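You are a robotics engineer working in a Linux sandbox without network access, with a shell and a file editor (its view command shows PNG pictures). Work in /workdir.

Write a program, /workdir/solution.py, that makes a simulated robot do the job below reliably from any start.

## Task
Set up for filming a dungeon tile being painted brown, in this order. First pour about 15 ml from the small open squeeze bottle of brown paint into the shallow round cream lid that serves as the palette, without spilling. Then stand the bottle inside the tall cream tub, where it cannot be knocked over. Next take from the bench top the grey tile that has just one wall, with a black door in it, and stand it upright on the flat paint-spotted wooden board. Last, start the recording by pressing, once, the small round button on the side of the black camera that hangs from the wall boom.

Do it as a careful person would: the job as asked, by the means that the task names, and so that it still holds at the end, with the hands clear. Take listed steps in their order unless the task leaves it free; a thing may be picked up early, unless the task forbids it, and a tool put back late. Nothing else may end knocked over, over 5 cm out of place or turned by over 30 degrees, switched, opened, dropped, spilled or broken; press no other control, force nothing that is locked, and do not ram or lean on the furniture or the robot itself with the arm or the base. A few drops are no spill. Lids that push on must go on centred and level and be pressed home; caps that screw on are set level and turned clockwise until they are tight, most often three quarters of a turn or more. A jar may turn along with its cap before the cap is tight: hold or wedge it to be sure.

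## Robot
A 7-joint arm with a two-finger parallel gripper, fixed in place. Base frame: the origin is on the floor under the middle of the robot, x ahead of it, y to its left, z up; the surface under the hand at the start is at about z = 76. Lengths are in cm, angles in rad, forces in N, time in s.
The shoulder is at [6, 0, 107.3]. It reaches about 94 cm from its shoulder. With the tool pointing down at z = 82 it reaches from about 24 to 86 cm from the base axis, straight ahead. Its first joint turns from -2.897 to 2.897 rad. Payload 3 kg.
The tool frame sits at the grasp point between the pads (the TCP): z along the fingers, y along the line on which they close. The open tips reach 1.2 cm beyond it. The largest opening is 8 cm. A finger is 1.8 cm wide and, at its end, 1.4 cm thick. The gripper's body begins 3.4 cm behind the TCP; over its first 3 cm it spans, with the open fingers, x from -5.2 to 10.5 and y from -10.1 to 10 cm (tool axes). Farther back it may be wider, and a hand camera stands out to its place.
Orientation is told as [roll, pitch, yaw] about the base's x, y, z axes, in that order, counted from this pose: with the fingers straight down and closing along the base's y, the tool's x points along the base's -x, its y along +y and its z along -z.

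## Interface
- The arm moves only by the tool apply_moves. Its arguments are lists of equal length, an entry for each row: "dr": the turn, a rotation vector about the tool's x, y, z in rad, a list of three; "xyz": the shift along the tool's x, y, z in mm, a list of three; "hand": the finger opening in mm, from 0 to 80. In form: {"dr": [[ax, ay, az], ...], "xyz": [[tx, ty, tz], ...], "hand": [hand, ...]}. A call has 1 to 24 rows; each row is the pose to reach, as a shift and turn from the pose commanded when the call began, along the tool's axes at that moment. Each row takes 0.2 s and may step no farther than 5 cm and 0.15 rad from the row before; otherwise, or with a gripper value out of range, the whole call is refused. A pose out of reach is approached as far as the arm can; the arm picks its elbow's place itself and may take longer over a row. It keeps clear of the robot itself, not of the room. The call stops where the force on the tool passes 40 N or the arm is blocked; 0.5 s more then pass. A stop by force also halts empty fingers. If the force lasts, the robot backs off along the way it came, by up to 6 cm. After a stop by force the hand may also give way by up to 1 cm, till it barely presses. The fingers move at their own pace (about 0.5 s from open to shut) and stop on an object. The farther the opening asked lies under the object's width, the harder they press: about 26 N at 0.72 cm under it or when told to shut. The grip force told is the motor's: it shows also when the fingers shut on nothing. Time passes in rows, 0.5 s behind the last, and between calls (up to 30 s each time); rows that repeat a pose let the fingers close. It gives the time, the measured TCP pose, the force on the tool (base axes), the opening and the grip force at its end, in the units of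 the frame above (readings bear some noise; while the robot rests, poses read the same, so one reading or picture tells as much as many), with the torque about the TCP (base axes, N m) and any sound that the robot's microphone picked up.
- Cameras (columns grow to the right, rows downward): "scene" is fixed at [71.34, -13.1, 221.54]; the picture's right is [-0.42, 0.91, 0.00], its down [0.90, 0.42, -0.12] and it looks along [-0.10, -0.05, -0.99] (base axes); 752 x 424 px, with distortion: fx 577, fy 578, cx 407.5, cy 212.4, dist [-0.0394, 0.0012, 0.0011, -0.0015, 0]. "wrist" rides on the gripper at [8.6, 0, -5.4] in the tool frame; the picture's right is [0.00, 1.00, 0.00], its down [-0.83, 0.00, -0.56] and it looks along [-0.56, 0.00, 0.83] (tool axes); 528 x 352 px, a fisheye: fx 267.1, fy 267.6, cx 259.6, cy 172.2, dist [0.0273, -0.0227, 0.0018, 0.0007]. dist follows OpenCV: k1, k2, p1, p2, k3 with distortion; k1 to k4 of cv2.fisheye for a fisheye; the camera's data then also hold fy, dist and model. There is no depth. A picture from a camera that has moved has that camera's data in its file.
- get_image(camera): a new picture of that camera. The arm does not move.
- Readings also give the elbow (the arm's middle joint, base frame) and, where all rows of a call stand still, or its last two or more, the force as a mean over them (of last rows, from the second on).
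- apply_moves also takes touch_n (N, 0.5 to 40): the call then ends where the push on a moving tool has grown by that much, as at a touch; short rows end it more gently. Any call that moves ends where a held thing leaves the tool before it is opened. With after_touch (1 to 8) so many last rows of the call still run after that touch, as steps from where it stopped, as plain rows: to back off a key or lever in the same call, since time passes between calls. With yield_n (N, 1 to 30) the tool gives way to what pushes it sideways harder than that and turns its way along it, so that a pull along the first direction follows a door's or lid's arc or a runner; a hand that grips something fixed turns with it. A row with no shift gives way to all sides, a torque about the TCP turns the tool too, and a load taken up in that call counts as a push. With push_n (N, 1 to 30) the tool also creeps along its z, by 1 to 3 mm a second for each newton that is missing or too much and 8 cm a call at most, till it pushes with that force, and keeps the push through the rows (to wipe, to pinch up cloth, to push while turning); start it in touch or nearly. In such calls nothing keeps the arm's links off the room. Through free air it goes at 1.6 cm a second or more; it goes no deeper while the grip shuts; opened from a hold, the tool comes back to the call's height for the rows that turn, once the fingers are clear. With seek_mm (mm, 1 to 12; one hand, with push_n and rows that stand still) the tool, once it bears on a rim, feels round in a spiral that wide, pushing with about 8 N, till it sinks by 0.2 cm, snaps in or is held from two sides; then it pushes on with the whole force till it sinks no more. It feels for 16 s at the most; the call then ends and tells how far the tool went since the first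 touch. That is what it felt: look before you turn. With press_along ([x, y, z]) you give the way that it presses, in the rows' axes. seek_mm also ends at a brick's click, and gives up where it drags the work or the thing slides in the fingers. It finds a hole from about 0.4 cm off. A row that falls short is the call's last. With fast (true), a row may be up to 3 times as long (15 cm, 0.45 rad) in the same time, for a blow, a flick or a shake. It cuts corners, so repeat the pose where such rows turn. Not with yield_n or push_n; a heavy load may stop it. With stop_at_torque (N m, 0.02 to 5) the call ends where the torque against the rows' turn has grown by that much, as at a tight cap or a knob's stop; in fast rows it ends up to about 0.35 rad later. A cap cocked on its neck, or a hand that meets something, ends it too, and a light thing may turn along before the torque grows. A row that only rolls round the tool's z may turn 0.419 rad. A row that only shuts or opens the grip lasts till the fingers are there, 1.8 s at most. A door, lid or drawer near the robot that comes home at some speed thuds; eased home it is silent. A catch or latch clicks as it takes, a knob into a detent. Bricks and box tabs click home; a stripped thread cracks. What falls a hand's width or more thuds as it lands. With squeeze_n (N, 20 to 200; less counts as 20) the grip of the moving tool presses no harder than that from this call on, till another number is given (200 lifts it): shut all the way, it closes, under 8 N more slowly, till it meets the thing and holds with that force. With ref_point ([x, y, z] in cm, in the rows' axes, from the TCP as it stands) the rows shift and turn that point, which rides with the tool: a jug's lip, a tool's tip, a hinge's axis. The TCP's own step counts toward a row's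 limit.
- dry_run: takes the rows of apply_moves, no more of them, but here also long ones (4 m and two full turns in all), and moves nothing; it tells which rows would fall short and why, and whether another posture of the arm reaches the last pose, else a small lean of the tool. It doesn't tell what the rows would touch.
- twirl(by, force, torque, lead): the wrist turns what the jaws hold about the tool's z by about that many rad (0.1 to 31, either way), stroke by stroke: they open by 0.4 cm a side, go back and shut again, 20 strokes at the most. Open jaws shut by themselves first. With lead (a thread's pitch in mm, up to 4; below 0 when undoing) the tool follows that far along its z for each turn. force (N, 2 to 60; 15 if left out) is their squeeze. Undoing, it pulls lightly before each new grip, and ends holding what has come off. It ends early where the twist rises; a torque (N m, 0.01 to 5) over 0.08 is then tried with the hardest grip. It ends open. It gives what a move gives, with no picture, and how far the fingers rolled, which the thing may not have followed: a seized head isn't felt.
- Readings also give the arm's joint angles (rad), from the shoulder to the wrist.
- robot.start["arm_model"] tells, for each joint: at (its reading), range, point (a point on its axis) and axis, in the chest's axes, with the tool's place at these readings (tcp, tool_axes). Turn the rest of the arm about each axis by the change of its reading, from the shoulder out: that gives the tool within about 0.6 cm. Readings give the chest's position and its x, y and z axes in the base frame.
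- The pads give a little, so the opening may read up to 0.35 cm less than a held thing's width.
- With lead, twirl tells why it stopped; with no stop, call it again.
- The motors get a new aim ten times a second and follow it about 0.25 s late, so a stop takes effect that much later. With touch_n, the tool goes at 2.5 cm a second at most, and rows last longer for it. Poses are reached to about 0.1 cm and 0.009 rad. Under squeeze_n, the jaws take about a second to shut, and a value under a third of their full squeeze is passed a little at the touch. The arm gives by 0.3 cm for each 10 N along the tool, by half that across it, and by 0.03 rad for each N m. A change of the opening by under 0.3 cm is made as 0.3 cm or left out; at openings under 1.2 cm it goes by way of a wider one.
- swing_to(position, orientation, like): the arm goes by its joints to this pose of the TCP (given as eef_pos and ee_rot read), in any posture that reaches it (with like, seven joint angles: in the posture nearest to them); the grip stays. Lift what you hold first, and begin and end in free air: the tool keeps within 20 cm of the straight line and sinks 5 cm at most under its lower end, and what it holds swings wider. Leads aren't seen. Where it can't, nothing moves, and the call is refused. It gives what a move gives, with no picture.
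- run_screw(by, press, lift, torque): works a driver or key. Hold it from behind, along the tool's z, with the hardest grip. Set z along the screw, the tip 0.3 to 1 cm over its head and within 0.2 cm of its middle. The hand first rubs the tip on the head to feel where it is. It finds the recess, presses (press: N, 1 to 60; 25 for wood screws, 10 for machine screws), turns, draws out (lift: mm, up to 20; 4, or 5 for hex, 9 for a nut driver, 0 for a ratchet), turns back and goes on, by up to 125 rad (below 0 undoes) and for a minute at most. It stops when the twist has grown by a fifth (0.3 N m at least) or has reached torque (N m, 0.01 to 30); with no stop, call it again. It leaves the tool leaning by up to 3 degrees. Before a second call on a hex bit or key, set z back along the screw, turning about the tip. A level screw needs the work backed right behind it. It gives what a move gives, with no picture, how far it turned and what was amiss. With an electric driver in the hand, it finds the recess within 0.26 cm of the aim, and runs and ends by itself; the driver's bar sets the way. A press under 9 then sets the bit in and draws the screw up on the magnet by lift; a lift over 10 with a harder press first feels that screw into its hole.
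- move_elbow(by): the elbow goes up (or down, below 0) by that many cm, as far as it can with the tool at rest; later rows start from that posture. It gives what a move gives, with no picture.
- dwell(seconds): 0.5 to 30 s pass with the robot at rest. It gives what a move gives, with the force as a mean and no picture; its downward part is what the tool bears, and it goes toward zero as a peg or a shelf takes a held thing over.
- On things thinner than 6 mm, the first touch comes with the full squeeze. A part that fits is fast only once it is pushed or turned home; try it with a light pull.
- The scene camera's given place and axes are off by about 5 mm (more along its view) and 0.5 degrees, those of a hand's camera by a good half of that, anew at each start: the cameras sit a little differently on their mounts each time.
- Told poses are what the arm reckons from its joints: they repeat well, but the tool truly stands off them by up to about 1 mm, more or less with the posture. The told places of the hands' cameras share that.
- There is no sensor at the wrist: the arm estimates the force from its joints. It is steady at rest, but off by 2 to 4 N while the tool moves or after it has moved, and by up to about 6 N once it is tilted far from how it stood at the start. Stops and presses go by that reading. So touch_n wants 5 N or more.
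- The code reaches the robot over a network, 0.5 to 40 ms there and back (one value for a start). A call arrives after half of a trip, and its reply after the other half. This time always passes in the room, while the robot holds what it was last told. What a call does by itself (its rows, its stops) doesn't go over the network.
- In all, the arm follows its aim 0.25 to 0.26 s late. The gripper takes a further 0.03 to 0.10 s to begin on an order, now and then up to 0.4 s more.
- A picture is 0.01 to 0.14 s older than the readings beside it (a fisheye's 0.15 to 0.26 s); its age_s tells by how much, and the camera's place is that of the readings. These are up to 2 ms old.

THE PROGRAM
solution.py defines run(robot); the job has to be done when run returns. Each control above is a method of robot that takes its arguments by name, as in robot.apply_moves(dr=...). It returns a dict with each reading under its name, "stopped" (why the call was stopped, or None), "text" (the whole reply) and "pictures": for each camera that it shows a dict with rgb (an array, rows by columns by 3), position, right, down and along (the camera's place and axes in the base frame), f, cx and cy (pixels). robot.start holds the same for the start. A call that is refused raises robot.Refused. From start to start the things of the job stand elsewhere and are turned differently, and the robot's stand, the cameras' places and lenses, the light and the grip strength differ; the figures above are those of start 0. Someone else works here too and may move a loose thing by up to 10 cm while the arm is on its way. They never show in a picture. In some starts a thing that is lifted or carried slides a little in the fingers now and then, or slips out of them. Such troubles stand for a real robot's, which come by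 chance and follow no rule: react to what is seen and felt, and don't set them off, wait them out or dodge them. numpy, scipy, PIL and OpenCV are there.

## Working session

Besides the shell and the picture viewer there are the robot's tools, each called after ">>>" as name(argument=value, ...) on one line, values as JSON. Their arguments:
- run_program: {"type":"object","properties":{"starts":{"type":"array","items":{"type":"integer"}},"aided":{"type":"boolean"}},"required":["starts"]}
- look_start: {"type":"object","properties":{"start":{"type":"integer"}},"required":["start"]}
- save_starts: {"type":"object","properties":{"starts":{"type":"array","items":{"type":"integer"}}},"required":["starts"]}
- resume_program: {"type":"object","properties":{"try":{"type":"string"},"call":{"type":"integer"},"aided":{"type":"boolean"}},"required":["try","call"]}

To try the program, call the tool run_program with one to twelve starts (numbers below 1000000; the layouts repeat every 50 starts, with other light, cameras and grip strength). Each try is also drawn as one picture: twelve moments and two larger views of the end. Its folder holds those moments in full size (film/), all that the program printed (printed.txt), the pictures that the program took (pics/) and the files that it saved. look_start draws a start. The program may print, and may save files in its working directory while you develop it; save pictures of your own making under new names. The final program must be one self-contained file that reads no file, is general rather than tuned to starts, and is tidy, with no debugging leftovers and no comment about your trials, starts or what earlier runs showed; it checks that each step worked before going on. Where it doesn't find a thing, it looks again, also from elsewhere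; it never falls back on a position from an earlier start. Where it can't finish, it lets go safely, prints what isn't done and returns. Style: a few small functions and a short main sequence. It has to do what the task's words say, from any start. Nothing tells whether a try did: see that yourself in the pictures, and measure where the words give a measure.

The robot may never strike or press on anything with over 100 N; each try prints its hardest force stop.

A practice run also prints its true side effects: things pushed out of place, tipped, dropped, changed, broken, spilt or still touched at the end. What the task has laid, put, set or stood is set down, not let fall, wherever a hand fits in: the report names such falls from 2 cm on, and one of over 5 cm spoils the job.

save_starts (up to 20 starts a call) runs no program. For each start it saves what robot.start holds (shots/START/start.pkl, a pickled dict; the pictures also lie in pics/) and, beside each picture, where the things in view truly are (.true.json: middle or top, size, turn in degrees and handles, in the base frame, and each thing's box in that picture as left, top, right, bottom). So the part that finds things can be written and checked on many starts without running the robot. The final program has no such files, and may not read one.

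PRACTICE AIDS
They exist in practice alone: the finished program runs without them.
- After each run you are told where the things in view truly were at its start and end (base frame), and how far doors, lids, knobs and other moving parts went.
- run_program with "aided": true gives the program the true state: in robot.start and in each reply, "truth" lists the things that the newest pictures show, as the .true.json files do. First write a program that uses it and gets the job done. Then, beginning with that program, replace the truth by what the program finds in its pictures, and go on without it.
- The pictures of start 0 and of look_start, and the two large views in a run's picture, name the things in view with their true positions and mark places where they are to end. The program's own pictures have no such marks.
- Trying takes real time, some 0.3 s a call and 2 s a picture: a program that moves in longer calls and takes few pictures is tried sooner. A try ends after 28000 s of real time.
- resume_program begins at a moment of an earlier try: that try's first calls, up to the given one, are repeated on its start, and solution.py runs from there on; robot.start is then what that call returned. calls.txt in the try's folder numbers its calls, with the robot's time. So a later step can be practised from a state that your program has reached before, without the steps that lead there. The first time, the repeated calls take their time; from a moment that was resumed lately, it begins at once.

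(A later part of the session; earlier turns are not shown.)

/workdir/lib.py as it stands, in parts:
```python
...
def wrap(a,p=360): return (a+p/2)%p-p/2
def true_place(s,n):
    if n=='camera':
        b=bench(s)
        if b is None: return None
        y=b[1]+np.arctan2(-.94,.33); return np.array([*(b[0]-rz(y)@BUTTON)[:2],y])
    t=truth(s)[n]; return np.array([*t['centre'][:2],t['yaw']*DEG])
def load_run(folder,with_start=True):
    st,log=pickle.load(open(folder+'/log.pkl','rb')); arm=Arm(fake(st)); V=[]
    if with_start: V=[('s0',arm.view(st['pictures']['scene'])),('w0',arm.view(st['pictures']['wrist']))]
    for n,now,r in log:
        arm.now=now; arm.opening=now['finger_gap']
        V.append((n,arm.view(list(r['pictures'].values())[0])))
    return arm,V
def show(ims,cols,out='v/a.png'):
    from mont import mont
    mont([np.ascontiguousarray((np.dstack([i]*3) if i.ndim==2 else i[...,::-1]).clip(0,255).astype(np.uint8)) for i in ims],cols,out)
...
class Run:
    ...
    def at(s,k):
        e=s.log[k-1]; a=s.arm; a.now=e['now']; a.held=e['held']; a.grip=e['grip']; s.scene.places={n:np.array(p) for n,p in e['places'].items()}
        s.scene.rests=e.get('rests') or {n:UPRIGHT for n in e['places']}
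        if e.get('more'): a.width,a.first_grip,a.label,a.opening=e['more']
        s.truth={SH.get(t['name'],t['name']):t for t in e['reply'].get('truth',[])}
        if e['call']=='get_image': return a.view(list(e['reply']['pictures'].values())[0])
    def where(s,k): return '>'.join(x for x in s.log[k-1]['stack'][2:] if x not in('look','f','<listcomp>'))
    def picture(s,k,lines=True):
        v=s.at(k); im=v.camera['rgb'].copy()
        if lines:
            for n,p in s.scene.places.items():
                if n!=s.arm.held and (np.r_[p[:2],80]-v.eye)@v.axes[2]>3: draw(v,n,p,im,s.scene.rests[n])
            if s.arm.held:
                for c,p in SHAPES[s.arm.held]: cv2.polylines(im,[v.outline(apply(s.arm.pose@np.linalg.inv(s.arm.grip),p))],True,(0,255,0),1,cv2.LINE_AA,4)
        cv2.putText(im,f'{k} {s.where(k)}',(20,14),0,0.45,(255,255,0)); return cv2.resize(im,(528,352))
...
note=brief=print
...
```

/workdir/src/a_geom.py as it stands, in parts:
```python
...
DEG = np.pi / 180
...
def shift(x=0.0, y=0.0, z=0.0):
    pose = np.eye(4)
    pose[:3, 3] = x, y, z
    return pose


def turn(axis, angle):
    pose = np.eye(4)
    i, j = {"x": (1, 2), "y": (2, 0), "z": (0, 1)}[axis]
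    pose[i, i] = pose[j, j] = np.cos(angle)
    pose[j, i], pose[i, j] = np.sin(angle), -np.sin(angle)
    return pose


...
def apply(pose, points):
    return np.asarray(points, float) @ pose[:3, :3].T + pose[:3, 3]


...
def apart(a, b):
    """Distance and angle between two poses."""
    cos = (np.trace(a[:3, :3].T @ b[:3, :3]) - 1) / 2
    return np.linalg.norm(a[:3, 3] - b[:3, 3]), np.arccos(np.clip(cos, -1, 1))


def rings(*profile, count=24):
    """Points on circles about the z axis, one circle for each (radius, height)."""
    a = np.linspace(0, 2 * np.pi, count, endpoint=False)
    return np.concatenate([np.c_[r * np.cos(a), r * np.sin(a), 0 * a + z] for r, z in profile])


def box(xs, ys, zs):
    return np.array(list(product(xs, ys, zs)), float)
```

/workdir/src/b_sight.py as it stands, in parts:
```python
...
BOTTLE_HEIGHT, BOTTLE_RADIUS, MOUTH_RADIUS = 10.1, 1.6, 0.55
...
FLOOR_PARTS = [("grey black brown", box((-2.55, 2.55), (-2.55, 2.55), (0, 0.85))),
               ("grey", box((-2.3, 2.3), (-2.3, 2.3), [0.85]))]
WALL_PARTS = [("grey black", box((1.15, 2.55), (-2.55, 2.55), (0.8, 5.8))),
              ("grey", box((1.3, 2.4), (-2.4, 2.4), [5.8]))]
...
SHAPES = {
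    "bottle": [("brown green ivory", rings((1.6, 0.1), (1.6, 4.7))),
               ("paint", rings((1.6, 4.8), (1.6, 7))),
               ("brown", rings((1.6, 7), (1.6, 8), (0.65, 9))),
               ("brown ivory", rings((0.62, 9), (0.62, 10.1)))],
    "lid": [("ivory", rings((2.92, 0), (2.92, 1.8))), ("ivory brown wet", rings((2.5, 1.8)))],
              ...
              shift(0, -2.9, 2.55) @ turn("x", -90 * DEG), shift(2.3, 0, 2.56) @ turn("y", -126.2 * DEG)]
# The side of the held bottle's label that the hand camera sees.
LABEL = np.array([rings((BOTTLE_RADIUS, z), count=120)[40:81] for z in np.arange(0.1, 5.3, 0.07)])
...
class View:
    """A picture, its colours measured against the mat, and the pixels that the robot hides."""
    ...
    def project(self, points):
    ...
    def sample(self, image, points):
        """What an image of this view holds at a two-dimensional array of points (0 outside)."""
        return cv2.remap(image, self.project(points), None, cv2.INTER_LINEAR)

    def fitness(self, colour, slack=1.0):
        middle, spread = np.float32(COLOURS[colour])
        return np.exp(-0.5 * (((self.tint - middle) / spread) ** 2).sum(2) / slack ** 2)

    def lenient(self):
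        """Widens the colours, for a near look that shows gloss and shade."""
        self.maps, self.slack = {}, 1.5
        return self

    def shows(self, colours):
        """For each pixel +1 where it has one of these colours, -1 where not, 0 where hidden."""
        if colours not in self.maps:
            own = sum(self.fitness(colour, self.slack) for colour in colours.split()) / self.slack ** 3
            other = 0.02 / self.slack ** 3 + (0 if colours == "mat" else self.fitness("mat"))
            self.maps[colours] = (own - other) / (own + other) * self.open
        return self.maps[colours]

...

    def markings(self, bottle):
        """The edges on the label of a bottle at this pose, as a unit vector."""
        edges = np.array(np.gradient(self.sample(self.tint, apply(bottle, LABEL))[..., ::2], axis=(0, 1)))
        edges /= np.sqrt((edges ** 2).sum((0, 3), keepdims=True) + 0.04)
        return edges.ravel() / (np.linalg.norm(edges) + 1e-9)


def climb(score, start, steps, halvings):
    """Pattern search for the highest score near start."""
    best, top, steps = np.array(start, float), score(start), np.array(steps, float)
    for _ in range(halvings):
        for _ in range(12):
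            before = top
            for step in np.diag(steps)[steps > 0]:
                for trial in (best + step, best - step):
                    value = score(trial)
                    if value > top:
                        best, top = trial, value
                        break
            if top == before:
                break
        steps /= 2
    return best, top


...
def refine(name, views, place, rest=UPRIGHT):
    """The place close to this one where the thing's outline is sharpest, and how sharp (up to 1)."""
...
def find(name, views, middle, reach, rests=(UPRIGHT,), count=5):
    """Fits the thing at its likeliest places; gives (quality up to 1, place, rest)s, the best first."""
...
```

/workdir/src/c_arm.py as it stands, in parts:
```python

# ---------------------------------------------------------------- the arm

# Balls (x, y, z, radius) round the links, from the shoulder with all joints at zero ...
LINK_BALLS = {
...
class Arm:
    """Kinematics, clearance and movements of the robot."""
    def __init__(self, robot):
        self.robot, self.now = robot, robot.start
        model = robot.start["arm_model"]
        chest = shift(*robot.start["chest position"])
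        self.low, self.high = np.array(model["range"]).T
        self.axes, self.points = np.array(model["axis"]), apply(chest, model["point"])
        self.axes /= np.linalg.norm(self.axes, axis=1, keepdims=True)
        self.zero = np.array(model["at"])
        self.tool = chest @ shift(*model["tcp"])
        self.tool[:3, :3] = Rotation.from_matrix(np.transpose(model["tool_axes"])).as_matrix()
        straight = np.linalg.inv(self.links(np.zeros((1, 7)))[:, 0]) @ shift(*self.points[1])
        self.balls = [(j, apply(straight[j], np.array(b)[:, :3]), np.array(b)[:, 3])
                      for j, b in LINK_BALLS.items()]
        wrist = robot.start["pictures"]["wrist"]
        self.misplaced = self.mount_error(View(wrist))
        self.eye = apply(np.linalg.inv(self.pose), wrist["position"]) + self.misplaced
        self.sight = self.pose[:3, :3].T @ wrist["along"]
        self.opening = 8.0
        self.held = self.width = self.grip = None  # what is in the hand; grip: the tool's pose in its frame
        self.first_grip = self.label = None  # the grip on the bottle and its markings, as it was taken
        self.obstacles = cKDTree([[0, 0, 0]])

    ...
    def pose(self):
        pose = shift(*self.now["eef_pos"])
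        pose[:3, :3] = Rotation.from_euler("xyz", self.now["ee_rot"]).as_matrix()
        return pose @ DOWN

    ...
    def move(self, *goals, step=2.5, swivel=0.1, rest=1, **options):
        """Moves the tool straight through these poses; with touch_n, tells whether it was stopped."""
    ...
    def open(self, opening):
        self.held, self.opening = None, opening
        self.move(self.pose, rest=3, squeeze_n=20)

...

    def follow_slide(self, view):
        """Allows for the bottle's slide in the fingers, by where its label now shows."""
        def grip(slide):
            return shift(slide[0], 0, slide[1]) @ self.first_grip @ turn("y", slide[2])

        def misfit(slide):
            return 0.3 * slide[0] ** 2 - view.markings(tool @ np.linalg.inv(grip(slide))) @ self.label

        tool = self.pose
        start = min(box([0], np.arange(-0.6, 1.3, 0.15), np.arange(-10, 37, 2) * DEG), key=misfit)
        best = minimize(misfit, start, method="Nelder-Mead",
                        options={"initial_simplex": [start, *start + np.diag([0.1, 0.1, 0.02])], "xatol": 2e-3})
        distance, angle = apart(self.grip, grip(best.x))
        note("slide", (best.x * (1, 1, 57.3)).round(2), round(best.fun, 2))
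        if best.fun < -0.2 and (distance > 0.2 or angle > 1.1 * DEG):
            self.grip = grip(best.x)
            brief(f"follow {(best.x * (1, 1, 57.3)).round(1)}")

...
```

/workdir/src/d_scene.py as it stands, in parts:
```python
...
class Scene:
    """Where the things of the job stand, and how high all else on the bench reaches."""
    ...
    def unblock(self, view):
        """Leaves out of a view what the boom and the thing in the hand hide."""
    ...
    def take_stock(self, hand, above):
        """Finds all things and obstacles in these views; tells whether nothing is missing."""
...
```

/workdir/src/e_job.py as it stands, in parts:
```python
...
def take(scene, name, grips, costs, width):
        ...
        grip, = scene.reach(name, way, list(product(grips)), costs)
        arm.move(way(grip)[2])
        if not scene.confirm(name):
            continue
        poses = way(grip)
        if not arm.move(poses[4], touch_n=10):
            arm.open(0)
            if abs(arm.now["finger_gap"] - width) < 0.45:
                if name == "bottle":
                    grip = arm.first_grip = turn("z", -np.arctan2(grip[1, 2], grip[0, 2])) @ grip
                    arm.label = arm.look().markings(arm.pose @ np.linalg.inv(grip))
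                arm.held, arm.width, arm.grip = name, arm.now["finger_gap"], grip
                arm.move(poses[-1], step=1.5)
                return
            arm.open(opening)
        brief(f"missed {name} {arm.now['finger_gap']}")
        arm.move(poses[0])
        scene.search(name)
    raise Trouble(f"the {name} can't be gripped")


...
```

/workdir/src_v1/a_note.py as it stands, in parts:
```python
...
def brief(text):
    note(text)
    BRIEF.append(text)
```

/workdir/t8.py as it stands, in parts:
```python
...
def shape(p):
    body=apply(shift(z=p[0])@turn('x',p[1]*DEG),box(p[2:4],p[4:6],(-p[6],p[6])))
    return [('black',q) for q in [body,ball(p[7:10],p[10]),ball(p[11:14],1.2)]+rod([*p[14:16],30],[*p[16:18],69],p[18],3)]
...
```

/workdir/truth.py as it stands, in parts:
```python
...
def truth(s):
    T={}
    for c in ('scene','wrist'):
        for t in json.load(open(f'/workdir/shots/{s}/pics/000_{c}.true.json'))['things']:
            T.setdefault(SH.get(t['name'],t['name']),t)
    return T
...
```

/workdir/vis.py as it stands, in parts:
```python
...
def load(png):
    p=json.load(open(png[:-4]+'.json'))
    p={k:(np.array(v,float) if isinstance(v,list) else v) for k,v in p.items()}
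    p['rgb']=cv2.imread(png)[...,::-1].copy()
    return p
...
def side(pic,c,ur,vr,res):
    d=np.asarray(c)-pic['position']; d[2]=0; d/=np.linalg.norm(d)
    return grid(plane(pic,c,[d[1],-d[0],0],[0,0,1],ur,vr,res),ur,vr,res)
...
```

View /workdir/v/a.png

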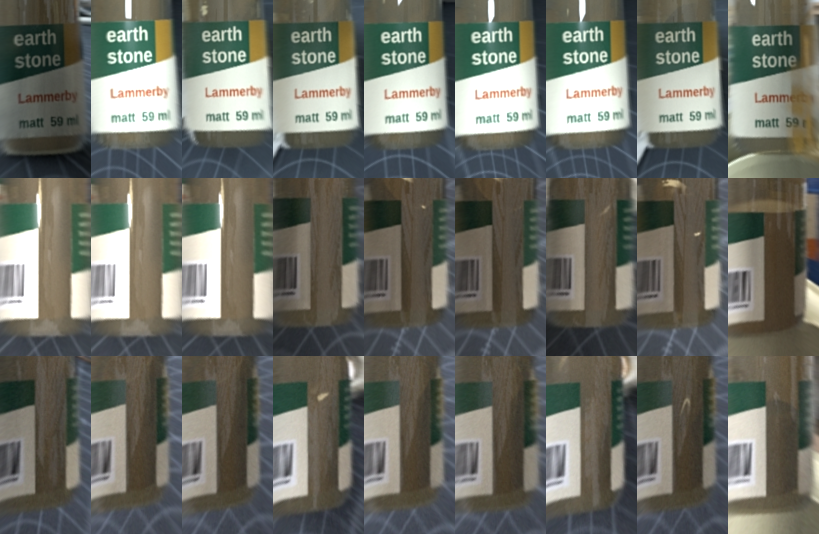

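```bash
cd /workdir && export OMP_NUM_THREADS=1 OPENBLAS_NUM_THREADS=1; cat > t29.py <<'EOF'
from lib import *
np.set_printoptions(precision=1,suppress=True,linewidth=220)
D=pickle.load(open('v/held.pkl','rb'))
VV={}
for f,G,L in D:
    for k,c,eye,P,t,C in L:
        v=View(c); v.eye=eye; v.log=np.log(v.rgb+8); VV[f,k]=v
def trial(gain=3,half=20,offs=(0.04,0.1,0.2,0.35,0.5),wr=0.5,wt=0,prior=1.0,verbose=False):
    E=np.array([[[rings((BOTTLE_RADIUS,z+s*side*o),count=120)[60-half:61+half] for o in offs] for s in (1,-1)] for z,side in ((4.75,1),(0.75,-1))])
    W=np.array([[1,-1+wt,0],[wr,0,-1]])
    def sharp(v,B):
        c=v.sample(v.log,apply(B,E.reshape(-1,E.shape[-2],3))).reshape(*E.shape[:-1],3)
        d=np.einsum('eoac,ec->eoa',c[:,0]-c[:,1],W)
        return np.tanh(gain*d).mean((1,2))
    errs=[];Q=[];Z=[]
    for f,G,L in D:
        k,c,eye,P,t,C=L[0]; v=VV[f,k]
        def fitit(v,P,G,starts,steps):
            g=lambda s: shift(*s[:3])@G@turn('y',s[3])
            sc=lambda s: sharp(v,P@np.linalg.inv(g(s))).sum()-prior*s[1]**2
            s0=max(starts,key=sc); steps=np.diag(steps)[np.array(steps)>0]
            s=s0+minimize(lambda u:-sc(s0+u@steps),np.zeros(3),method='Nelder-Mead',options=dict(xatol=0.02,fatol=1,initial_simplex=np.r_[np.zeros((1,3)),np.eye(3)])).x@steps
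            return s,g(s*(1,0,1,1)),sharp(v,P@np.linalg.inv(g(s)))
        s0,G0,q0=fitit(v,P,G,box(np.arange(-1.2,1.21,0.2),[0],np.arange(-.3,.31,.1))@np.eye(3,4),[.1,.1,.05,0])
        out=[];e=[];Y=[]
        for k,c,eye,P,t,C in L[1:]:
            s,g,q=fitit(VV[f,k],P,G0,box([0],np.arange(-0.4,1.3,0.2),np.arange(-9,37,3)*DEG)@np.eye(3,4,1),[0,.1,.05,.02])
            Q.append(q); out.append(s[3]/DEG); Y.append(s[1])
            if t>10 and abs(P[2,1])<0.6: e.append(np.degrees(np.arccos((P@np.linalg.inv(g))[2,2]))-t)
        errs+=e
        if f not in ('034_start16','033_start8','033_start11'): Z+=out
        if verbose: print(f,s0[:3].round(2).tolist(),np.array(out),'err',np.array(e),'y',np.mean(Y).round(2))
    errs=np.array(errs); print(gain,half,offs,wr,wt,prior,'mean',errs.mean().round(2),'std',errs.std().round(2),'max',abs(errs).max().round(1),'still',np.std(Z).round(2),np.abs(Z).max().round(1),'q',np.min(Q,0).round(2).tolist(),flush=True)
for p in eval(sys.argv[1]): trial(**p)
EOF
(python3 t29.py "[dict(verbose=True),dict(gain=1.5),dict(gain=6),dict(half=16),dict(half=23)]" > o1.txt &  python3 t29.py "[dict(wr=0),dict(wr=0.7),dict(prior=0.3),dict(prior=3),dict(offs=(.04,.1,.2))]" > o2.txt; wait); cat o1.txt o2.txt
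```

```text
034_start8 [-0.14, -0.06, 0.1] [-0.1  0.8  0.6  0.6  0.3  1.   1.1] err [-1.1 -1. ] y -0.15
034_start11 [-0.35, 0.04, 0.04] [-1.  -0.9 -0.8 -0.8 -0.9  0.   0.3  0.6  0.4  0.3  0.1  0.3] err [0.7 1.2 1.3 1.2] y -0.08
034_start13 [-0.34, 0.13, 0.01] [-0.7 -0.9 -1.3 -1.4 -1.3 -1.4 -1.1 -1.3 -1.3 -1.2 -1.2 -1.1] err [0.8 0.7 1.  0.3 0.7 0.6] y -0.02
034_start14 [-0.08, -0.02, -0.03] [-1.9 -1.7 -1.5 -1.5 -1.8 -1.9 -1.4 -1.4 -1.3 -1.6 -0.5 -0.2] err [1.3 0.9 0.4 0.4 1.4 1.5 0.2 0.6 1.  1.3] y -0.02
034_start15 [-0.18, -0.11, 0.03] [0.8 0.6 0.5 0.5 1.2 1.3 1.1 0.7 0.9 1.6 0.4 0.2] err [ 0.6  0.5  0.3  0.3 -0.2 -0.5 -0.7 -0.4 -0.2 -0.7] y -0.06
034_start16 [-0.28, -0.06, 0.12] [-0.3 -0.9 -0.3 -0.3  0.3  0.2 -0.1  0.3  0.3  4.1  3.9  4.2] err [ 0.1 -0.1  1.1  1.2  0.4  0.9  0.4  1.   1.1  0.6] y -0.05
033_start1 [-0.18, -0.02, -0.0] [-0.2  0.1 -0.1 -0.2 -0.  -0.2 -0.2  0. ] err [0.6 0.4 0.5 0.7] y -0.02
033_start2 [0.03, -0.03, 0.03] [-0.1  2.   2.6  2.6  2.1  2.4  3.7  3.5] err [-0.5 -2.9 -2.8 -2.9 -2.2 -1.9] y -0.08
033_start9 [-0.06, -0.01, -0.03] [ 0.3 -0.2 -0.8 -0.8 -0.1 -0.5 -0.4 -0.4] err [-0.1  0.3  0.9  0.9  0.2  1. ] y 0.01
033_start10 [-0.2, -0.01, 0.02] [0.  0.2 0.2 0.1 0.4 0.4 1.1 1. ] err [ 0.1 -0.3  0.2  0.3 -0.5 -0.3] y 0.01
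033_start12 [-1.03, -0.07, -0.1] [-0.5 -0.6 -0.6 -0.3 -0.4 -0.3 -0.1 -0.5 -0.2 -0.8 -0.9] err [-0.3  0.3 -0.2 -0.6  0.4 -0.4 -0.6  0.3 -0.5] y -0.06
032_start4 [-0.29, 0.08, 0.14] [0.1 0.9 1.1 1.1 0.7 1.1 1.6 1.5] err [ 0.3 -0.9 -0.5 -0.5 -0.6 -1.2] y -0.0
032_start5 [-0.14, -0.11, -0.12] [ 0.2 -0.5  0.4  0.4 -0.4  0.5  1.2  1.4] err [-1.3 -0.7 -0.7 -0.5] y -0.06
032_start6 [0.09, 0.08, 0.03] [-0.1  0.5  0.4  0.5  0.5  0.2  0.2  0.6  0.4  1.4  1.5] err [ 0.5 -0.4 -0.  -0.1 -0.3  0.4  0.4 -0.9  0.2] y 0.08
032_start7 [-0.36, -0.11, 0.03] [-0.2  0.8  0.1 -0.1  0.9 -0.2 -0.2 -0.3] err [ 0.4 -0.6  0.1  0.3  0.   0.4] y -0.09
028_start24 [-0.14, -0.2, 0.02] [ 0.  -0.1  0.6  0.4 -0.2  0.6  0.3 -0.2  0.4 -0.9 -0.9] err [ 0.1 -0.1 -1.3 -1.1  0.1 -1.2 -0.9  0.  -0.9] y -0.19
033_start8 [-0.3, -0.11, 0.05] [-0.3  0.8  1.2  1.5  0.5  8.   7.9  7.7  8.1  8.2  8.2 16.1 16.2] err [0.6 0.3 0.4 0.2 0.6 0.8 0.9 0.9 1.5 1.3 0.7 0.6 0.6] y -0.02
033_start11 [-0.13, 0.08, 0.12] [-0.   2.2  1.8  1.7  2.4  4.7  4.7 15.1 14.8 14.8 19.  18.5 18.4 21.3 23.8 23.7] err [-0.6 -1.2 -0.   0.1 -1.3 -0.5 -0.5 -0.2  0.5  0.5  0.1  0.2  0.2 -0.1 -0.4 -0.4] y 0.02
3 20 (0.04, 0.1, 0.2, 0.35, 0.5) 0.5 0 1.0 mean 0.04 std 0.84 max 2.9 still 1.01 3.7 q [0.37, 0.32]
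1.5 20 (0.04, 0.1, 0.2, 0.35, 0.5) 0.5 0 1.0 mean 0.02 std 0.83 max 3.0 still 0.97 3.6 q [0.21, 0.2]
6 20 (0.04, 0.1, 0.2, 0.35, 0.5) 0.5 0 1.0 mean 0.16 std 0.9 max 2.8 still 1.29 3.8 q [0.48, 0.27]
3 16 (0.04, 0.1, 0.2, 0.35, 0.5) 0.5 0 1.0 mean -0.03 std 0.85 max 3.1 still 1.01 3.9 q [0.34, 0.26]
3 23 (0.04, 0.1, 0.2, 0.35, 0.5) 0.5 0 1.0 mean 0.04 std 0.84 max 2.9 still 1.0 3.5 q [0.32, 0.32]
3 20 (0.04, 0.1, 0.2, 0.35, 0.5) 0 0 1.0 mean 0.03 std 0.86 max 2.8 still 1.13 3.8 q [0.36, 0.41]
3 20 (0.04, 0.1, 0.2, 0.35, 0.5) 0.7 0 1.0 mean 0.03 std 0.85 max 3.1 still 1.01 3.6 q [0.37, 0.23]
3 20 (0.04, 0.1, 0.2, 0.35, 0.5) 0.5 0 0.3 mean 0.05 std 0.84 max 2.9 still 0.99 3.7 q [0.36, 0.32]
3 20 (0.04, 0.1, 0.2, 0.35, 0.5) 0.5 0 3 mean 0.01 std 0.83 max 3.0 still 1.0 3.7 q [0.35, 0.3]
3 20 (0.04, 0.1, 0.2) 0.5 0 1.0 mean -0.0 std 0.8 max 2.8 still 0.93 3.5 q [0.32, 0.35]
```

```bash
cd /workdir && python3 - <<'EOF'
import re
def sub(f,a,b,n=1):
    s=open(f).read(); assert s.count(a)>=1,(f,a); open(f,'w').write(s.replace(a,b) if n==0 else s.replace(a,b,n))
def cut(f,a,b,new):
    s=open(f).read(); i=s.index(a); j=s.index(b,i) if b else len(s); open(f,'w').write(s[:i]+new+s[j:])
open('ed.py','w').write('''def sub(f,a,b):
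    f='/workdir/src/'+f; s=open(f).read(); assert s.count(a)==1,(f,a,s.count(a)); open(f,'w').write(s.replace(a,b))
def cut(f,a,b,new):
    f='/workdir/src/'+f; s=open(f).read(); i=s.index(a); j=s.index(b,i) if b else len(s); open(f,'w').write(s[:i]+new+s[j:])
''')
B='src/b_sight.py'; C='src/c_arm.py'; E='src/e_job.py'
cut(B,"# The side of the held bottle's label","\n\n# ------",'''# Arcs outside and inside the upper and the lower edge of the bottle's label, on the hand camera's side.
LABEL = np.array([rings((BOTTLE_RADIUS, z + side * step), count=120)[40:81]
                  for z, out in ((4.75, 1), (0.75, -1)) for side in (out, -out) for step in (0.04, 0.1, 0.2, 0.35)])
''')
cut(B,"    def markings","\n\ndef climb",'''    def label(self, bottle):
        """How sharp (up to 1) the edges of the label are on a bottle at this pose."""
        colours = np.log(self.sample(self.rgb, apply(bottle, LABEL)) + 8).reshape(2, 2, -1, 3)
        upper, lower = colours[:, 0] - colours[:, 1]
        return np.tanh(2.5 * np.r_[upper @ (1, -1, 0), lower @ (0.5, 0, -1)]).mean()
''')
cut(C,"    def follow_slide",None,'''    def seen_grip(self, view, *ranges):
        """The grip on the bottle by its label, within these shifts (x, y, z) and swings from the first grip."""
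        def grip(slide):
            return shift(*slide[:3]) @ self.first_grip @ turn("y", slide[3])

        def misfit(slide):
            return 0.5 * slide[1] ** 2 - view.label(tool @ np.linalg.inv(grip(slide)))

        tool, slides = self.pose, np.array(list(product(*ranges)))
        start = min(slides, key=misfit)
        best = minimize(misfit, start, method="Nelder-Mead", options={
            "initial_simplex": [start, *start + np.diag(np.ptp(slides, axis=0) / 20)], "xatol": 2e-3})
        note("slide", (best.x * (1, 1, 1, 57.3)).round(2), round(best.fun, 2))
        if best.fun > -0.2 or (np.array(apart(self.grip, grip(best.x * (1, 0, 1, 1)))) > (0.5, 0.04)).any(): brief(f"follow {(best.x * (1, 1, 1, 57.3)).round(1)} {best.fun:.2f}")
        return grip(best.x * (1, 0, 1, 1)) if best.fun < -0.2 else self.grip

    def look(self, camera="wrist"):
        view = self.view(self.robot.get_image(camera=camera)["pictures"][camera])
        if camera == "wrist" and self.held == "bottle":
            self.grip = self.seen_grip(view, [0], (-0.15, 0.15), np.arange(-0.4, 1.5, 0.2), np.arange(-9, 40, 3) * DEG)
        return view
''')
sub(C,"self.first_grip = self.label = None  # the grip on the bottle and its markings, as it was taken","self.first_grip = None  # the grip on the bottle as it was taken")
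cut(E,'                if name == "bottle":','                arm.move(poses[-1]','''                arm.width, arm.grip = arm.now["finger_gap"], grip
                if name == "bottle":
                    arm.first_grip = arm.grip = turn("z", -np.arctan2(grip[1, 2], grip[0, 2])) @ grip
                    arm.first_grip = arm.grip = arm.seen_grip(
                        arm.look(), np.arange(-1.2, 1.3, 0.2), (-0.15, 0.15), np.arange(-0.3, 0.4, 0.1), [0])
                arm.held = name
''')
sub('dev_log.py','a.first_grip,a.label,','a.first_grip,None,')
EOF
export OMP_NUM_THREADS=1 OPENBLAS_NUM_THREADS=1; cat > t31.py <<'EOF'
from lib import *
import lib
lib.note=lib.brief=lambda *a:None
np.set_printoptions(precision=1,suppress=True,linewidth=220)
D=pickle.load(open('v/held.pkl','rb')); errs=[]
for f,G,L in D:
    a=types.SimpleNamespace(first_grip=G,grip=G); out=[]; t0=time.time()
    for i,(k,c,eye,P,t,C) in enumerate(L):
        v=View(c); v.eye=eye; a.pose=P
        if i==0: a.first_grip=a.grip=Arm.seen_grip(a,v,np.arange(-1.2, 1.3, 0.2), (-0.15, 0.15), np.arange(-0.3, 0.4, 0.1), [0]); continue
        g=Arm.seen_grip(a,v,[0], (-0.15, 0.15), np.arange(-0.4, 1.5, 0.2), np.arange(-9, 40, 3) * DEG); a.grip=g
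        out.append(np.degrees(Rotation.from_matrix(a.first_grip[:3,:3].T@g[:3,:3]).as_rotvec()[1]))
        if t>10 and abs(P[2,1])<0.6: errs.append(np.degrees(np.arccos((P@np.linalg.inv(g))[2,2]))-t)
    print(f,np.array(out),round((time.time()-t0)/len(L),2))
print(np.std(errs),np.abs(errs).max())
EOF
python3 t31.py
```

```text
034_start8 [-0.1  0.6  0.7  0.4  0.3  1.1  1.1] 0.18
034_start11 [-1.  -1.  -0.9 -0.8 -1.  -0.1  0.3  0.4  0.4  0.4  0.2  0.3] 0.12
034_start13 [-0.7 -0.8 -1.2 -1.4 -1.4 -1.5 -0.9 -1.2 -1.3 -1.4 -1.4 -0.8] 0.12
034_start14 [-1.9 -1.6 -1.5 -1.4 -1.8 -1.9 -1.4 -1.3 -1.3 -1.5 -0.4 -0.2] 0.13
034_start15 [ 0.9  0.7  0.5  0.5  1.2  1.4  1.1  0.8  0.9  1.6  0.2 -0. ] 0.13
034_start16 [-0.2 -0.9 -0.4 -0.4  0.4  0.3 -0.1  0.1  0.   4.3  3.8  4.2] 0.11
033_start1 [-0.2  0.1 -0.1 -0.2 -0.1 -0.3 -0.3  0.1] 0.13
033_start2 [-0.   2.1  2.5  2.6  2.3  2.3  3.6  3.5] 0.16
033_start9 [ 0.3 -0.1 -0.7 -0.7 -0.1 -0.3 -0.4 -0.4] 0.12
033_start10 [-0.   0.1  0.3  0.1  0.5  0.5  0.9  0.9] 0.12
033_start12 [-0.3 -0.5 -0.7 -0.3 -0.4 -0.3 -0.1 -0.4 -0.1 -1.1 -1.1] 0.14
032_start4 [0.  1.1 0.9 0.8 0.8 1.4 1.5 1.4] 0.16
032_start5 [-0.1 -0.5  0.3  0.2 -0.5  0.4  1.   1.2] 0.13
032_start6 [-0.1  0.6  0.4  0.5  0.6  0.3  0.3  0.6  0.4  1.3  1.4] 0.12
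032_start7 [-0.1  0.8  0.  -0.2  0.8 -0.2 -0.4 -0.4] 0.14
028_start24 [ 0.1  0.2  0.7  0.3 -0.1  0.6  0.2 -0.2  0.4 -0.8 -0.7] 0.12
033_start8 [-0.2  0.9  1.1  1.3  0.7  8.   8.   7.7  8.   8.1  8.3 16.  16.3] 0.14
033_start11 [-0.   2.1  1.8  1.7  2.3  4.7  4.8 15.  14.8 14.7 19.  18.5 18.5 21.3 23.8 23.6] 0.12
0.8428957462845054 2.96964827483518
```

```bash
cd /workdir && export OMP_NUM_THREADS=1 OPENBLAS_NUM_THREADS=1; cat > t32.py <<'EOF'
from lib import *
ims=[]
for s in (8,11,13,14,15,16):
    r=Run(f'034_start{s}'); ks=[k for k in r.pics if r.where(k).endswith('move_tile>inspect')]
    if ks: ims.append(r.picture(ks[0],False)); v=r.at(ks[0]); print(s,ks[0],[v.sample(v.tint,apply(r.scene.pose('board'),[[p]]))[0,0].round(2) for p in [(5,0,.6),(-5,0,.6),(0,4.5,.6),(0,-4.5,.6)]])
show(ims,3)
EOF
python3 t32.py
```

```text
8 79 [array([0.5 , 0.5 , 0.06], dtype=float32), array([0.61, 0.49, 0.05], dtype=float32), array([0.53, 0.29, 0.02], dtype=float32), array([0.41, 0.48, 0.05], dtype=float32)]
11 123 [array([0.62, 0.5 , 0.05], dtype=float32), array([0.63, 0.51, 0.06], dtype=float32), array([0.66, 0.47, 0.05], dtype=float32), array([ 0.43,  0.15, -0.03], dtype=float32)]
13 136 [array([0.71, 0.49, 0.06], dtype=float32), array([0.39, 0.51, 0.06], dtype=float32), array([ 0.44,  0.21, -0.01], dtype=float32), array([0.49, 0.47, 0.05], dtype=float32)]
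14 120 [array([ 0.24,  0.17, -0.  ], dtype=float32), array([0.78, 0.47, 0.04], dtype=float32), array([0.52, 0.33, 0.03], dtype=float32), array([0.48, 0.49, 0.06], dtype=float32)]
15 90 [array([0.7 , 0.48, 0.06], dtype=float32), array([0.58, 0.49, 0.07], dtype=float32), array([0.62, 0.28, 0.01], dtype=float32), array([0.38, 0.48, 0.05], dtype=float32)]
16 90 [array([0.71, 0.5 , 0.09], dtype=float32), array([0.31, 0.51, 0.06], dtype=float32), array([0.49, 0.23, 0.01], dtype=float32), array([0.59, 0.46, 0.06], dtype=float32)]
```

View /workdir/v/a.png

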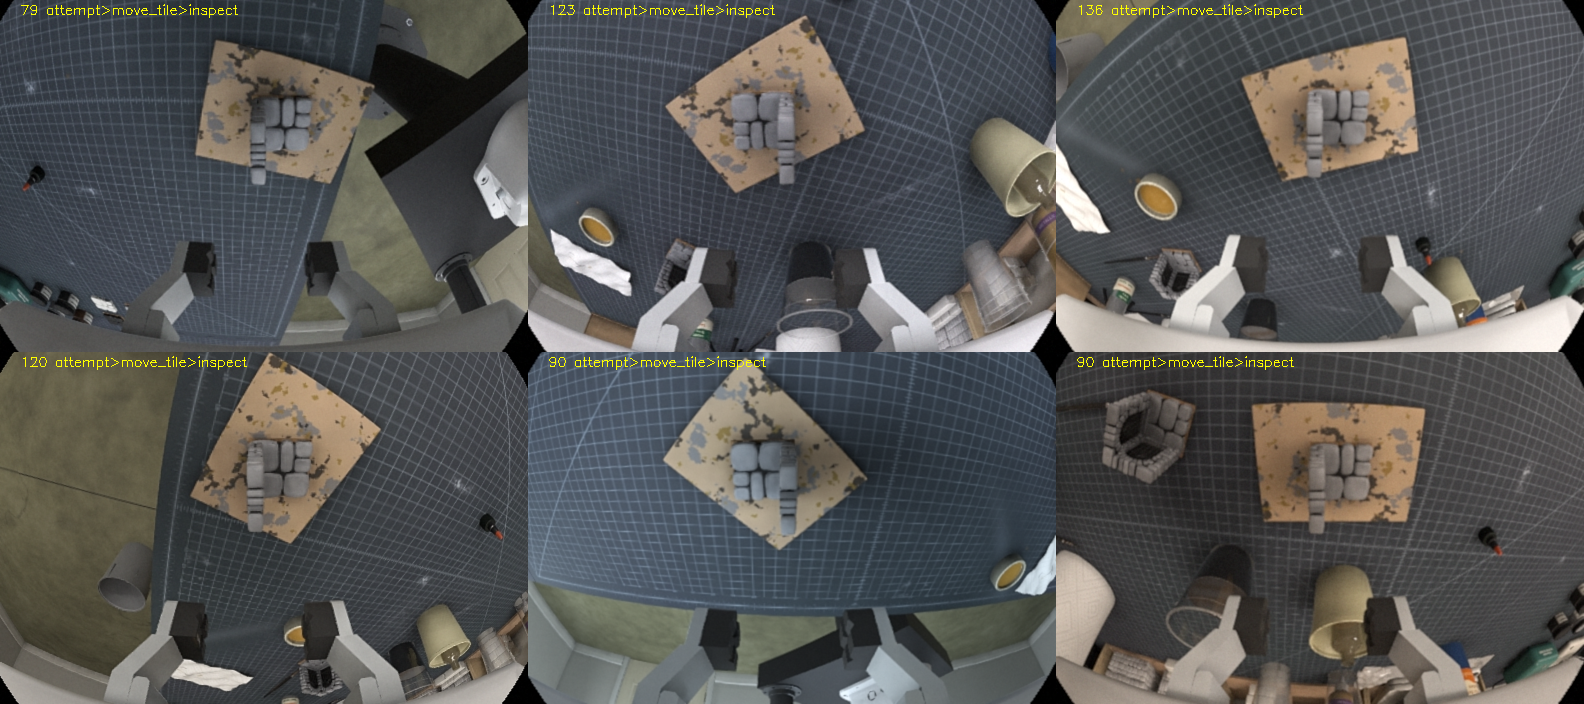

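```bash
cd /workdir && export OMP_NUM_THREADS=1 OPENBLAS_NUM_THREADS=1; cat > t33.py <<'EOF'
from lib import *
import lib,os
np.set_printoptions(precision=2,suppress=True,linewidth=220)
if not os.path.exists('v/tiles.pkl'):
    D=[]
    for f in sorted(os.listdir('runs')):
        if f[:3]<'027' or not os.path.exists(f'runs/{f}/log.pkl'): continue
        try: r=Run(f)
        except Exception as e: continue
        n=0
        for k in r.pics:
            w=r.where(k)
            if ('move_tile' in w and (w.endswith('take>reach>confirm') or w.endswith('take>confirm') or w.endswith('move_tile>inspect'))) and n<3:
                v=r.at(k); T=r.truth.get('tile'); n+=1
                if T and T.get('tilt',0)<2 and v.camera['model']=='fisheye':
                    r.scene.unblock(v); D.append((f,k,w.split('>')[-2],v.camera,v.eye,v.open>0,T))
    pickle.dump(D,open('v/tiles.pkl','wb'))
D=pickle.load(open('v/tiles.pkl','rb')); V=[]
for f,k,w,c,eye,op,T in D:
    v=View(c); v.eye=eye; v.open=np.float32(op); V.append(v.lenient())
def trial(z0,col):
    FL=[(col, box((-2.55, 2.55), (-2.55, 2.55), (z0, 0.85))),FLOOR_PARTS[1]]; SHAPES['tile']=FL+WALL_PARTS; R={}
    for (f,k,w,c,eye,op,T),v in zip(D,V):
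        p=np.array([*T['centre'][:2],T['yaw']*DEG]); z=round(T['centre'][2]-78.9,1)
        best=max((refine('tile',[v],p+(0.3,-0.2,a+0.03),shift(z=z)) for a in np.arange(4)*np.pi/2),key=lambda e:e[1]) if YAW is None else refine('tile',[v],p+(0.3,-0.2,YAW+0.03),shift(z=z))
        d=best[0]-p; away=(p[:2]-v.eye[:2]); away/=np.linalg.norm(away)
        R.setdefault(w,[]).append([d[:2]@away,d[0]*away[1]-d[1]*away[0],wrap(d[2]/DEG),best[1]])
    for w,a in R.items(): a=np.array(a); print(z0,col,w,len(a),'mean',a.mean(0),'std',a.std(0),'minq',a[:,3].min().round(2),flush=True)
YAW=eval(sys.argv[2])
for p in eval(sys.argv[1]): trial(*p)
EOF
python3 t33.py "[(0,'grey black brown')]" None
```

```text
0 grey black brown reach 21 mean [-0.26  0.01 90.11  0.57] std [0.16 0.14 0.49 0.03] minq 0.51
0 grey black brown take 20 mean [-0.22 -0.03 76.77  0.48] std [ 0.21  0.12 58.91  0.08] minq 0.17
0 grey black brown move_tile 5 mean [ -0.4   -0.21 -93.16   0.17] std [ 0.56  0.66 98.58  0.03] minq 0.13
```

```bash
cd /workdir && export OMP_NUM_THREADS=1 OPENBLAS_NUM_THREADS=1; python3 t33.py "[(0,'grey black brown'),(0,'grey black'),(0.3,'grey black')]" np.pi/2 >o1.txt & cd /workdir; python3 t33.py "[(0.45,'grey black'),(0.6,'grey black'),(0.3,'grey')]" np.pi/2 > o2.txt; wait; cat o1.txt o2.txt
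```

```text
0 grey black brown reach 21 mean [-0.26  0.01 90.11  0.57] std [0.16 0.14 0.49 0.03] minq 0.51
0 grey black brown take 20 mean [-0.22 -0.03 90.24  0.48] std [0.21 0.13 0.76 0.09] minq 0.15
0 grey black brown move_tile 5 mean [-0.15  0.22 94.3   0.07] std [0.42 0.62 4.12 0.02] minq 0.05
0 grey black reach 21 mean [-0.23 -0.   90.12  0.54] std [0.21 0.15 0.46 0.04] minq 0.47
0 grey black take 20 mean [-0.16 -0.08 90.4   0.43] std [0.24 0.3  1.77 0.04] minq 0.36
0 grey black move_tile 5 mean [ 0.01 -0.04 89.94  0.49] std [0.15 0.13 2.24 0.03] minq 0.45
0.3 grey black reach 21 mean [-0.24 -0.   90.07  0.52] std [0.19 0.14 0.98 0.04] minq 0.43
0.3 grey black take 20 mean [-0.14 -0.08 90.39  0.42] std [0.26 0.33 1.04 0.03] minq 0.36
0.3 grey black move_tile 5 mean [-0.05 -0.07 90.46  0.51] std [0.11 0.13 2.55 0.03] minq 0.46
0.45 grey black reach 21 mean [-0.26 -0.   90.04  0.51] std [0.2  0.15 0.81 0.04] minq 0.44
0.45 grey black take 20 mean [-0.17 -0.08 90.37  0.42] std [0.24 0.33 1.42 0.04] minq 0.36
0.45 grey black move_tile 5 mean [-0.09 -0.1  90.69  0.52] std [0.12 0.12 2.32 0.03] minq 0.47
0.6 grey black reach 21 mean [-0.27  0.01 89.97  0.5 ] std [0.23 0.16 0.77 0.04] minq 0.42
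0.6 grey black take 20 mean [-0.19 -0.08 90.29  0.43] std [0.18 0.31 0.65 0.04] minq 0.37
0.6 grey black move_tile 5 mean [-0.1  -0.08 90.8   0.52] std [0.11 0.12 2.06 0.03] minq 0.48
0.3 grey reach 21 mean [-0.24 -0.   90.07  0.52] std [0.19 0.14 0.98 0.04] minq 0.43
0.3 grey take 20 mean [-0.14 -0.08 90.39  0.42] std [0.26 0.33 1.04 0.03] minq 0.36
0.3 grey move_tile 5 mean [-0.05 -0.07 90.46  0.51] std [0.11 0.13 2.55 0.03] minq 0.46
```

```bash
cd /workdir && export OMP_NUM_THREADS=1 OPENBLAS_NUM_THREADS=1; python3 - <<'EOF'
from ed import *
cut('b_sight.py',"            other = 0.02 / self.slack","            self.maps[colours] = (own",'''            grounds = {"mat", "tan" if "grey" in colours else "mat"} - {colours}
            other = 0.02 / self.slack ** 3 + sum(self.fitness(ground) for ground in grounds)
''')
EOF
python3 t33.py "[(0,'grey black brown')]" np.pi/2; cat > t34.py <<'EOF'
from lib import *
D=pickle.load(open('v/tiles.pkl','rb')); ims=[]
for f,k,w,c,eye,op,T in D[-9:]:
    v=View(c); v.eye=eye; v.open=np.float32(op); v.lenient(); u,w=v.project(T['centre']).astype(int)
    for im in (c['rgb'],np.dstack([127+127*v.shows('black brown grey')]*3)): ims.append(np.pad(im,((100,100),(100,100),(0,0)))[w:w+200,u:u+200])
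show(ims,6)
EOF
python3 t34.py
```

```text
0 grey black brown reach 21 mean [-0.26  0.01 90.12  0.56] std [0.16 0.14 0.47 0.03] minq 0.5
0 grey black brown take 20 mean [-0.21 -0.04 90.36  0.46] std [0.21 0.13 0.97 0.09] minq 0.14
0 grey black brown move_tile 5 mean [-0.13 -0.06 90.46  0.32] std [0.25 0.2  1.71 0.01] minq 0.31
```

View /workdir/v/a.png

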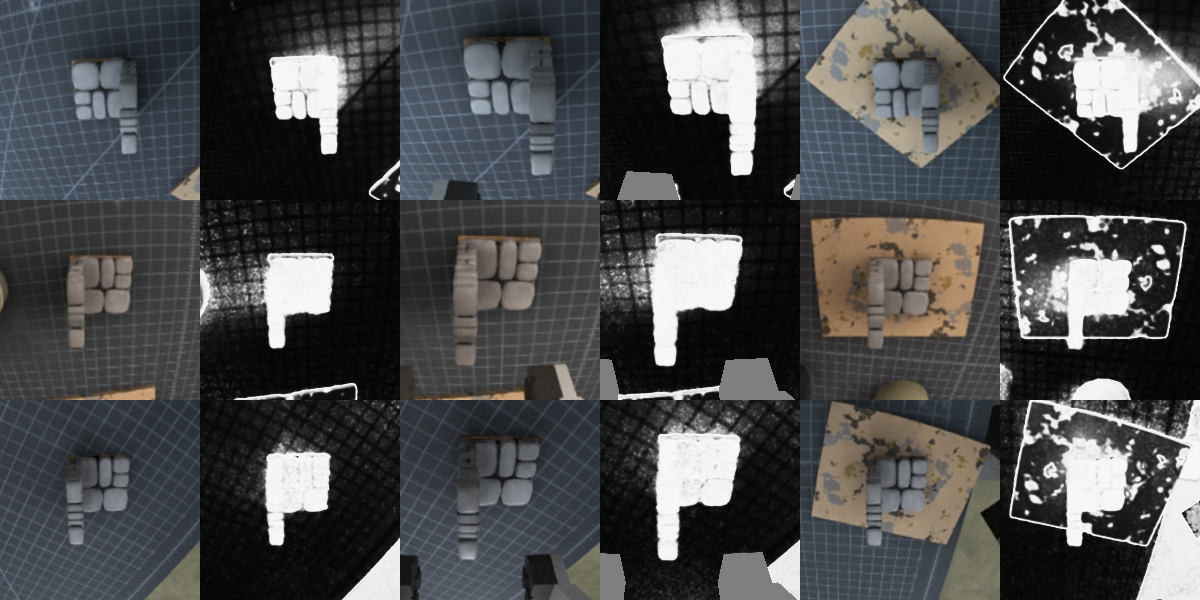

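```bash
cd /workdir && export OMP_NUM_THREADS=1 OPENBLAS_NUM_THREADS=1; sed -i "s/SHAPES\['tile'\]=FL+WALL_PARTS; R={}/SHAPES['tile']=[(col,p) for _,p in FL+WALL_PARTS]; R={}/" t33.py; sed -i "s/^def trial(z0,col):/COLOURS['stone']=((0.25,0.14,0),(0.4,0.04,0.035)); COLOURS['dim']=((-0.1,0.16,0.01),(0.25,0.035,0.035)); COLOURS['mdf']=((-0.3,0.55,0.05),(0.2,0.12,0.05))\ndef trial(z0,col):/" t33.py;  python3 t33.py "[(0.3,'grey'),(0.3,'stone'),(0.3,'grey dim')]" np.pi/2 >o1.txt & cd /workdir; python3 t33.py "[(0,'grey brown'),(0,'grey dim mdf'),(0,'stone mdf')]" np.pi/2 > o2.txt; wait; cat o1.txt o2.txt
```

```text
0.3 grey reach 21 mean [-0.09  0.   90.2   0.59] std [0.28 0.14 0.86 0.06] minq 0.36
0.3 grey take 20 mean [-0.02 -0.07 89.96  0.51] std [0.22 0.33 1.74 0.03] minq 0.46
0.3 grey move_tile 5 mean [ 0.03 -0.09 89.83  0.52] std [0.12 0.16 3.82 0.05] minq 0.44
0.3 stone reach 21 mean [-0.18 -0.   89.95  0.59] std [0.2  0.14 0.77 0.04] minq 0.49
0.3 stone take 20 mean [-0.08 -0.08 90.04  0.51] std [0.26 0.33 1.1  0.03] minq 0.46
0.3 stone move_tile 5 mean [ 0.   -0.07 89.48  0.56] std [0.11 0.11 2.06 0.04] minq 0.5
0.3 grey dim reach 21 mean [-0.13  0.   90.    0.61] std [0.26 0.14 0.67 0.07] minq 0.35
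0.3 grey dim take 20 mean [-0.08 -0.08 90.1   0.53] std [0.25 0.33 1.38 0.03] minq 0.46
0.3 grey dim move_tile 5 mean [-0.02 -0.1  90.17  0.54] std [0.1  0.15 3.55 0.04] minq 0.47
0 grey brown reach 21 mean [-0.24 -0.   89.95  0.69] std [0.16 0.14 0.54 0.02] minq 0.67
0 grey brown take 20 mean [-0.06 -0.03 89.79  0.57] std [0.46 0.34 1.26 0.1 ] minq 0.28
0 grey brown move_tile 5 mean [-0.14 -0.07 90.4   0.32] std [0.24 0.2  1.72 0.01] minq 0.31
0 grey dim mdf reach 21 mean [-0.26  0.01 89.88  0.7 ] std [0.16 0.14 0.66 0.02] minq 0.65
0 grey dim mdf take 20 mean [-0.01 -0.   90.21  0.56] std [0.45 0.18 0.83 0.14] minq 0.2
0 grey dim mdf move_tile 5 mean [-0.08 -0.03 90.63  0.41] std [0.25 0.22 2.41 0.02] minq 0.39
0 stone mdf reach 21 mean [-0.25  0.   89.95  0.69] std [0.16 0.14 0.62 0.02] minq 0.65
0 stone mdf take 20 mean [-0.07  0.   89.91  0.56] std [0.44 0.18 0.67 0.14] minq 0.2
0 stone mdf move_tile 5 mean [-0.15 -0.02 90.8   0.2 ] std [0.21 0.14 1.48 0.03] minq 0.16
```

```bash
cd /workdir && export OMP_NUM_THREADS=1 OPENBLAS_NUM_THREADS=1; sed -i "s/        R.setdefault/        if np.linalg.norm(d[:2])>0.6 or best[1]<0.4: print('  ',f,k,w,d,round(best[1],2))\n        if (f,w)!=('034_start14','take'): R.setdefault/" t33.py; python3 t33.py "[(0.3,'stone'),(0.3,'stone2')]" np.pi/2 2>/dev/null >o1.txt & cd /workdir; python3 t33.py "[(0,'grey brown'),(0.5,'stone')]" np.pi/2 > o2.txt; wait; cat o1.txt o2.txt
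```

```text
   034_start14 74 take [-0.83  1.17  1.57] 0.52
   034_start8 67 take [ 0.7  -0.15  1.56] 0.47
0.3 stone reach 21 mean [-0.18 -0.   89.95  0.59] std [0.2  0.14 0.77 0.04] minq 0.49
0.3 stone take 19 mean [-0.1  -0.01 90.05  0.5 ] std [0.26 0.11 1.13 0.03] minq 0.46
0.3 stone move_tile 5 mean [ 0.   -0.07 89.48  0.56] std [0.11 0.11 2.06 0.04] minq 0.5
   027_start0 78 take [1.27 0.6  1.52] 0.28
   028_start0 84 take [1.05 0.6  1.58] 0.28
   034_start11 123 move_tile [ 0.22 -0.05  1.62] 0.34
   034_start13 136 move_tile [ 0.17 -0.2   1.53] 0.31
   034_start14 74 take [-0.88  0.97  1.58] 0.57
   034_start15 90 move_tile [ 0.4  -0.15  1.6 ] 0.33
   034_start16 90 move_tile [-0.2  -0.1   1.57] 0.32
   034_start8 79 move_tile [ 0.42 -0.28  1.57] 0.32
0 grey brown reach 21 mean [-0.24 -0.   89.95  0.69] std [0.16 0.14 0.54 0.02] minq 0.67
0 grey brown take 19 mean [-0.06  0.04 89.76  0.57] std [0.47 0.17 1.29 0.1 ] minq 0.28
0 grey brown move_tile 5 mean [-0.14 -0.07 90.4   0.32] std [0.24 0.2  1.72 0.01] minq 0.31
   033_start1 64 reach [ 0.57 -0.25  1.57] 0.6
   033_start1 66 take [ 0.65 -0.15  1.57] 0.46
   034_start14 74 take [-0.85  1.12  1.57] 0.52
   034_start8 65 reach [ 0.62 -0.18  1.56] 0.6
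0.5 stone reach 21 mean [-0.2   0.   89.95  0.59] std [0.2  0.14 0.77 0.03] minq 0.51
0.5 stone take 19 mean [-0.15 -0.01 90.    0.52] std [0.19 0.09 0.7  0.05] minq 0.44
0.5 stone move_tile 5 mean [-0.06 -0.07 89.6   0.58] std [0.11 0.1  1.9  0.04] minq 0.52
```

```bash
cd /workdir && export OMP_NUM_THREADS=1 OPENBLAS_NUM_THREADS=1; cat > t35.py <<'EOF'
from lib import *
import lib
lib.note=lib.brief=lambda *a:None
np.set_printoptions(precision=2,suppress=True,linewidth=220)
out=[]
for s in eval(sys.argv[1]):
    f=sorted(glob.glob(f'runs/013_start{s}'))[-1]
    arm,V=load_run(f,False); sc=Scene(arm); views=[v for n,v in V[1:]]
    ok=sc.take_stock([v for n,v in V[1::2]],[v for n,v in V[2::2]])
    F=find('tile',views,sc.middle,70); row=[]
    for n in ('tile','camera'):
        t=true_place(s,n)
        if t is None or n not in sc.places: row+=[np.nan]*2; continue
        if n=='tile': t[2]+=np.pi/2
        row+=[np.linalg.norm((sc.places[n]-t)[:2]),wrap((sc.places[n]-t)[2]/DEG)]
    row+=[F[0][0],F[1][0] if len(F)>1 else 0]; out.append([s,ok]+row)
pickle.dump(out,open(sys.argv[2],'wb'))
EOF
cat > t35.sh <<'EOF'
python3 t35.py "range(0,40,2)" v/o1.pkl & python3 t35.py "range(1,40,2)" v/o2.pkl; wait
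python3 -c "
import pickle,numpy as np
np.set_printoptions(precision=2,suppress=True,linewidth=220)
a=np.array(sorted(pickle.load(open('v/o1.pkl','rb'))+pickle.load(open('v/o2.pkl','rb'))))
print('ok',a[:,1].sum(),'cols: tile d,yaw, cam d,yaw, q1,q2'); print('mean',np.nanmean(a[:,2:],0)); print('std',np.nanstd(a[:,2:],0)); print('max',np.nanmax(a[:,2:],0)); print('min',np.nanmin(a[:,2:],0)); print('least margin',np.sort(a[:,6]-a[:,7])[:4])
print(a[(abs(a[:,5])>6)|(a[:,2]>0.8)|(a[:,4]>0.9)])"
EOF
time sh t35.sh
```

```text
Traceback (most recent call last):
  File "/workdir/t35.py", line 7, in <module>
    f=sorted(glob.glob(f'runs/013_start{s}'))[-1]
      ~~~~~~~~~~~~~~~~~~~~~~~~~~~~~~~~~~~~~~~^^^^
IndexError: list index out of range
Traceback (most recent call last):
  File "/workdir/t35.py", line 7, in <module>
    f=sorted(glob.glob(f'runs/013_start{s}'))[-1]
      ~~~~~~~~~~~~~~~~~~~~~~~~~~~~~~~~~~~~~~~^^^^
IndexError: list index out of range
Traceback (most recent call last):
  File "<string>", line 4, in <module>
    a=np.array(sorted(pickle.load(open('v/o1.pkl','rb'))+pickle.load(open('v/o2.pkl','rb'))))
                                  ~~~~^^^^^^^^^^^^^^^^^
FileNotFoundError: [Errno 2] No such file or directory: 'v/o1.pkl'

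real	1m27.251s
user	2m48.292s
sys	0m1.181s
```

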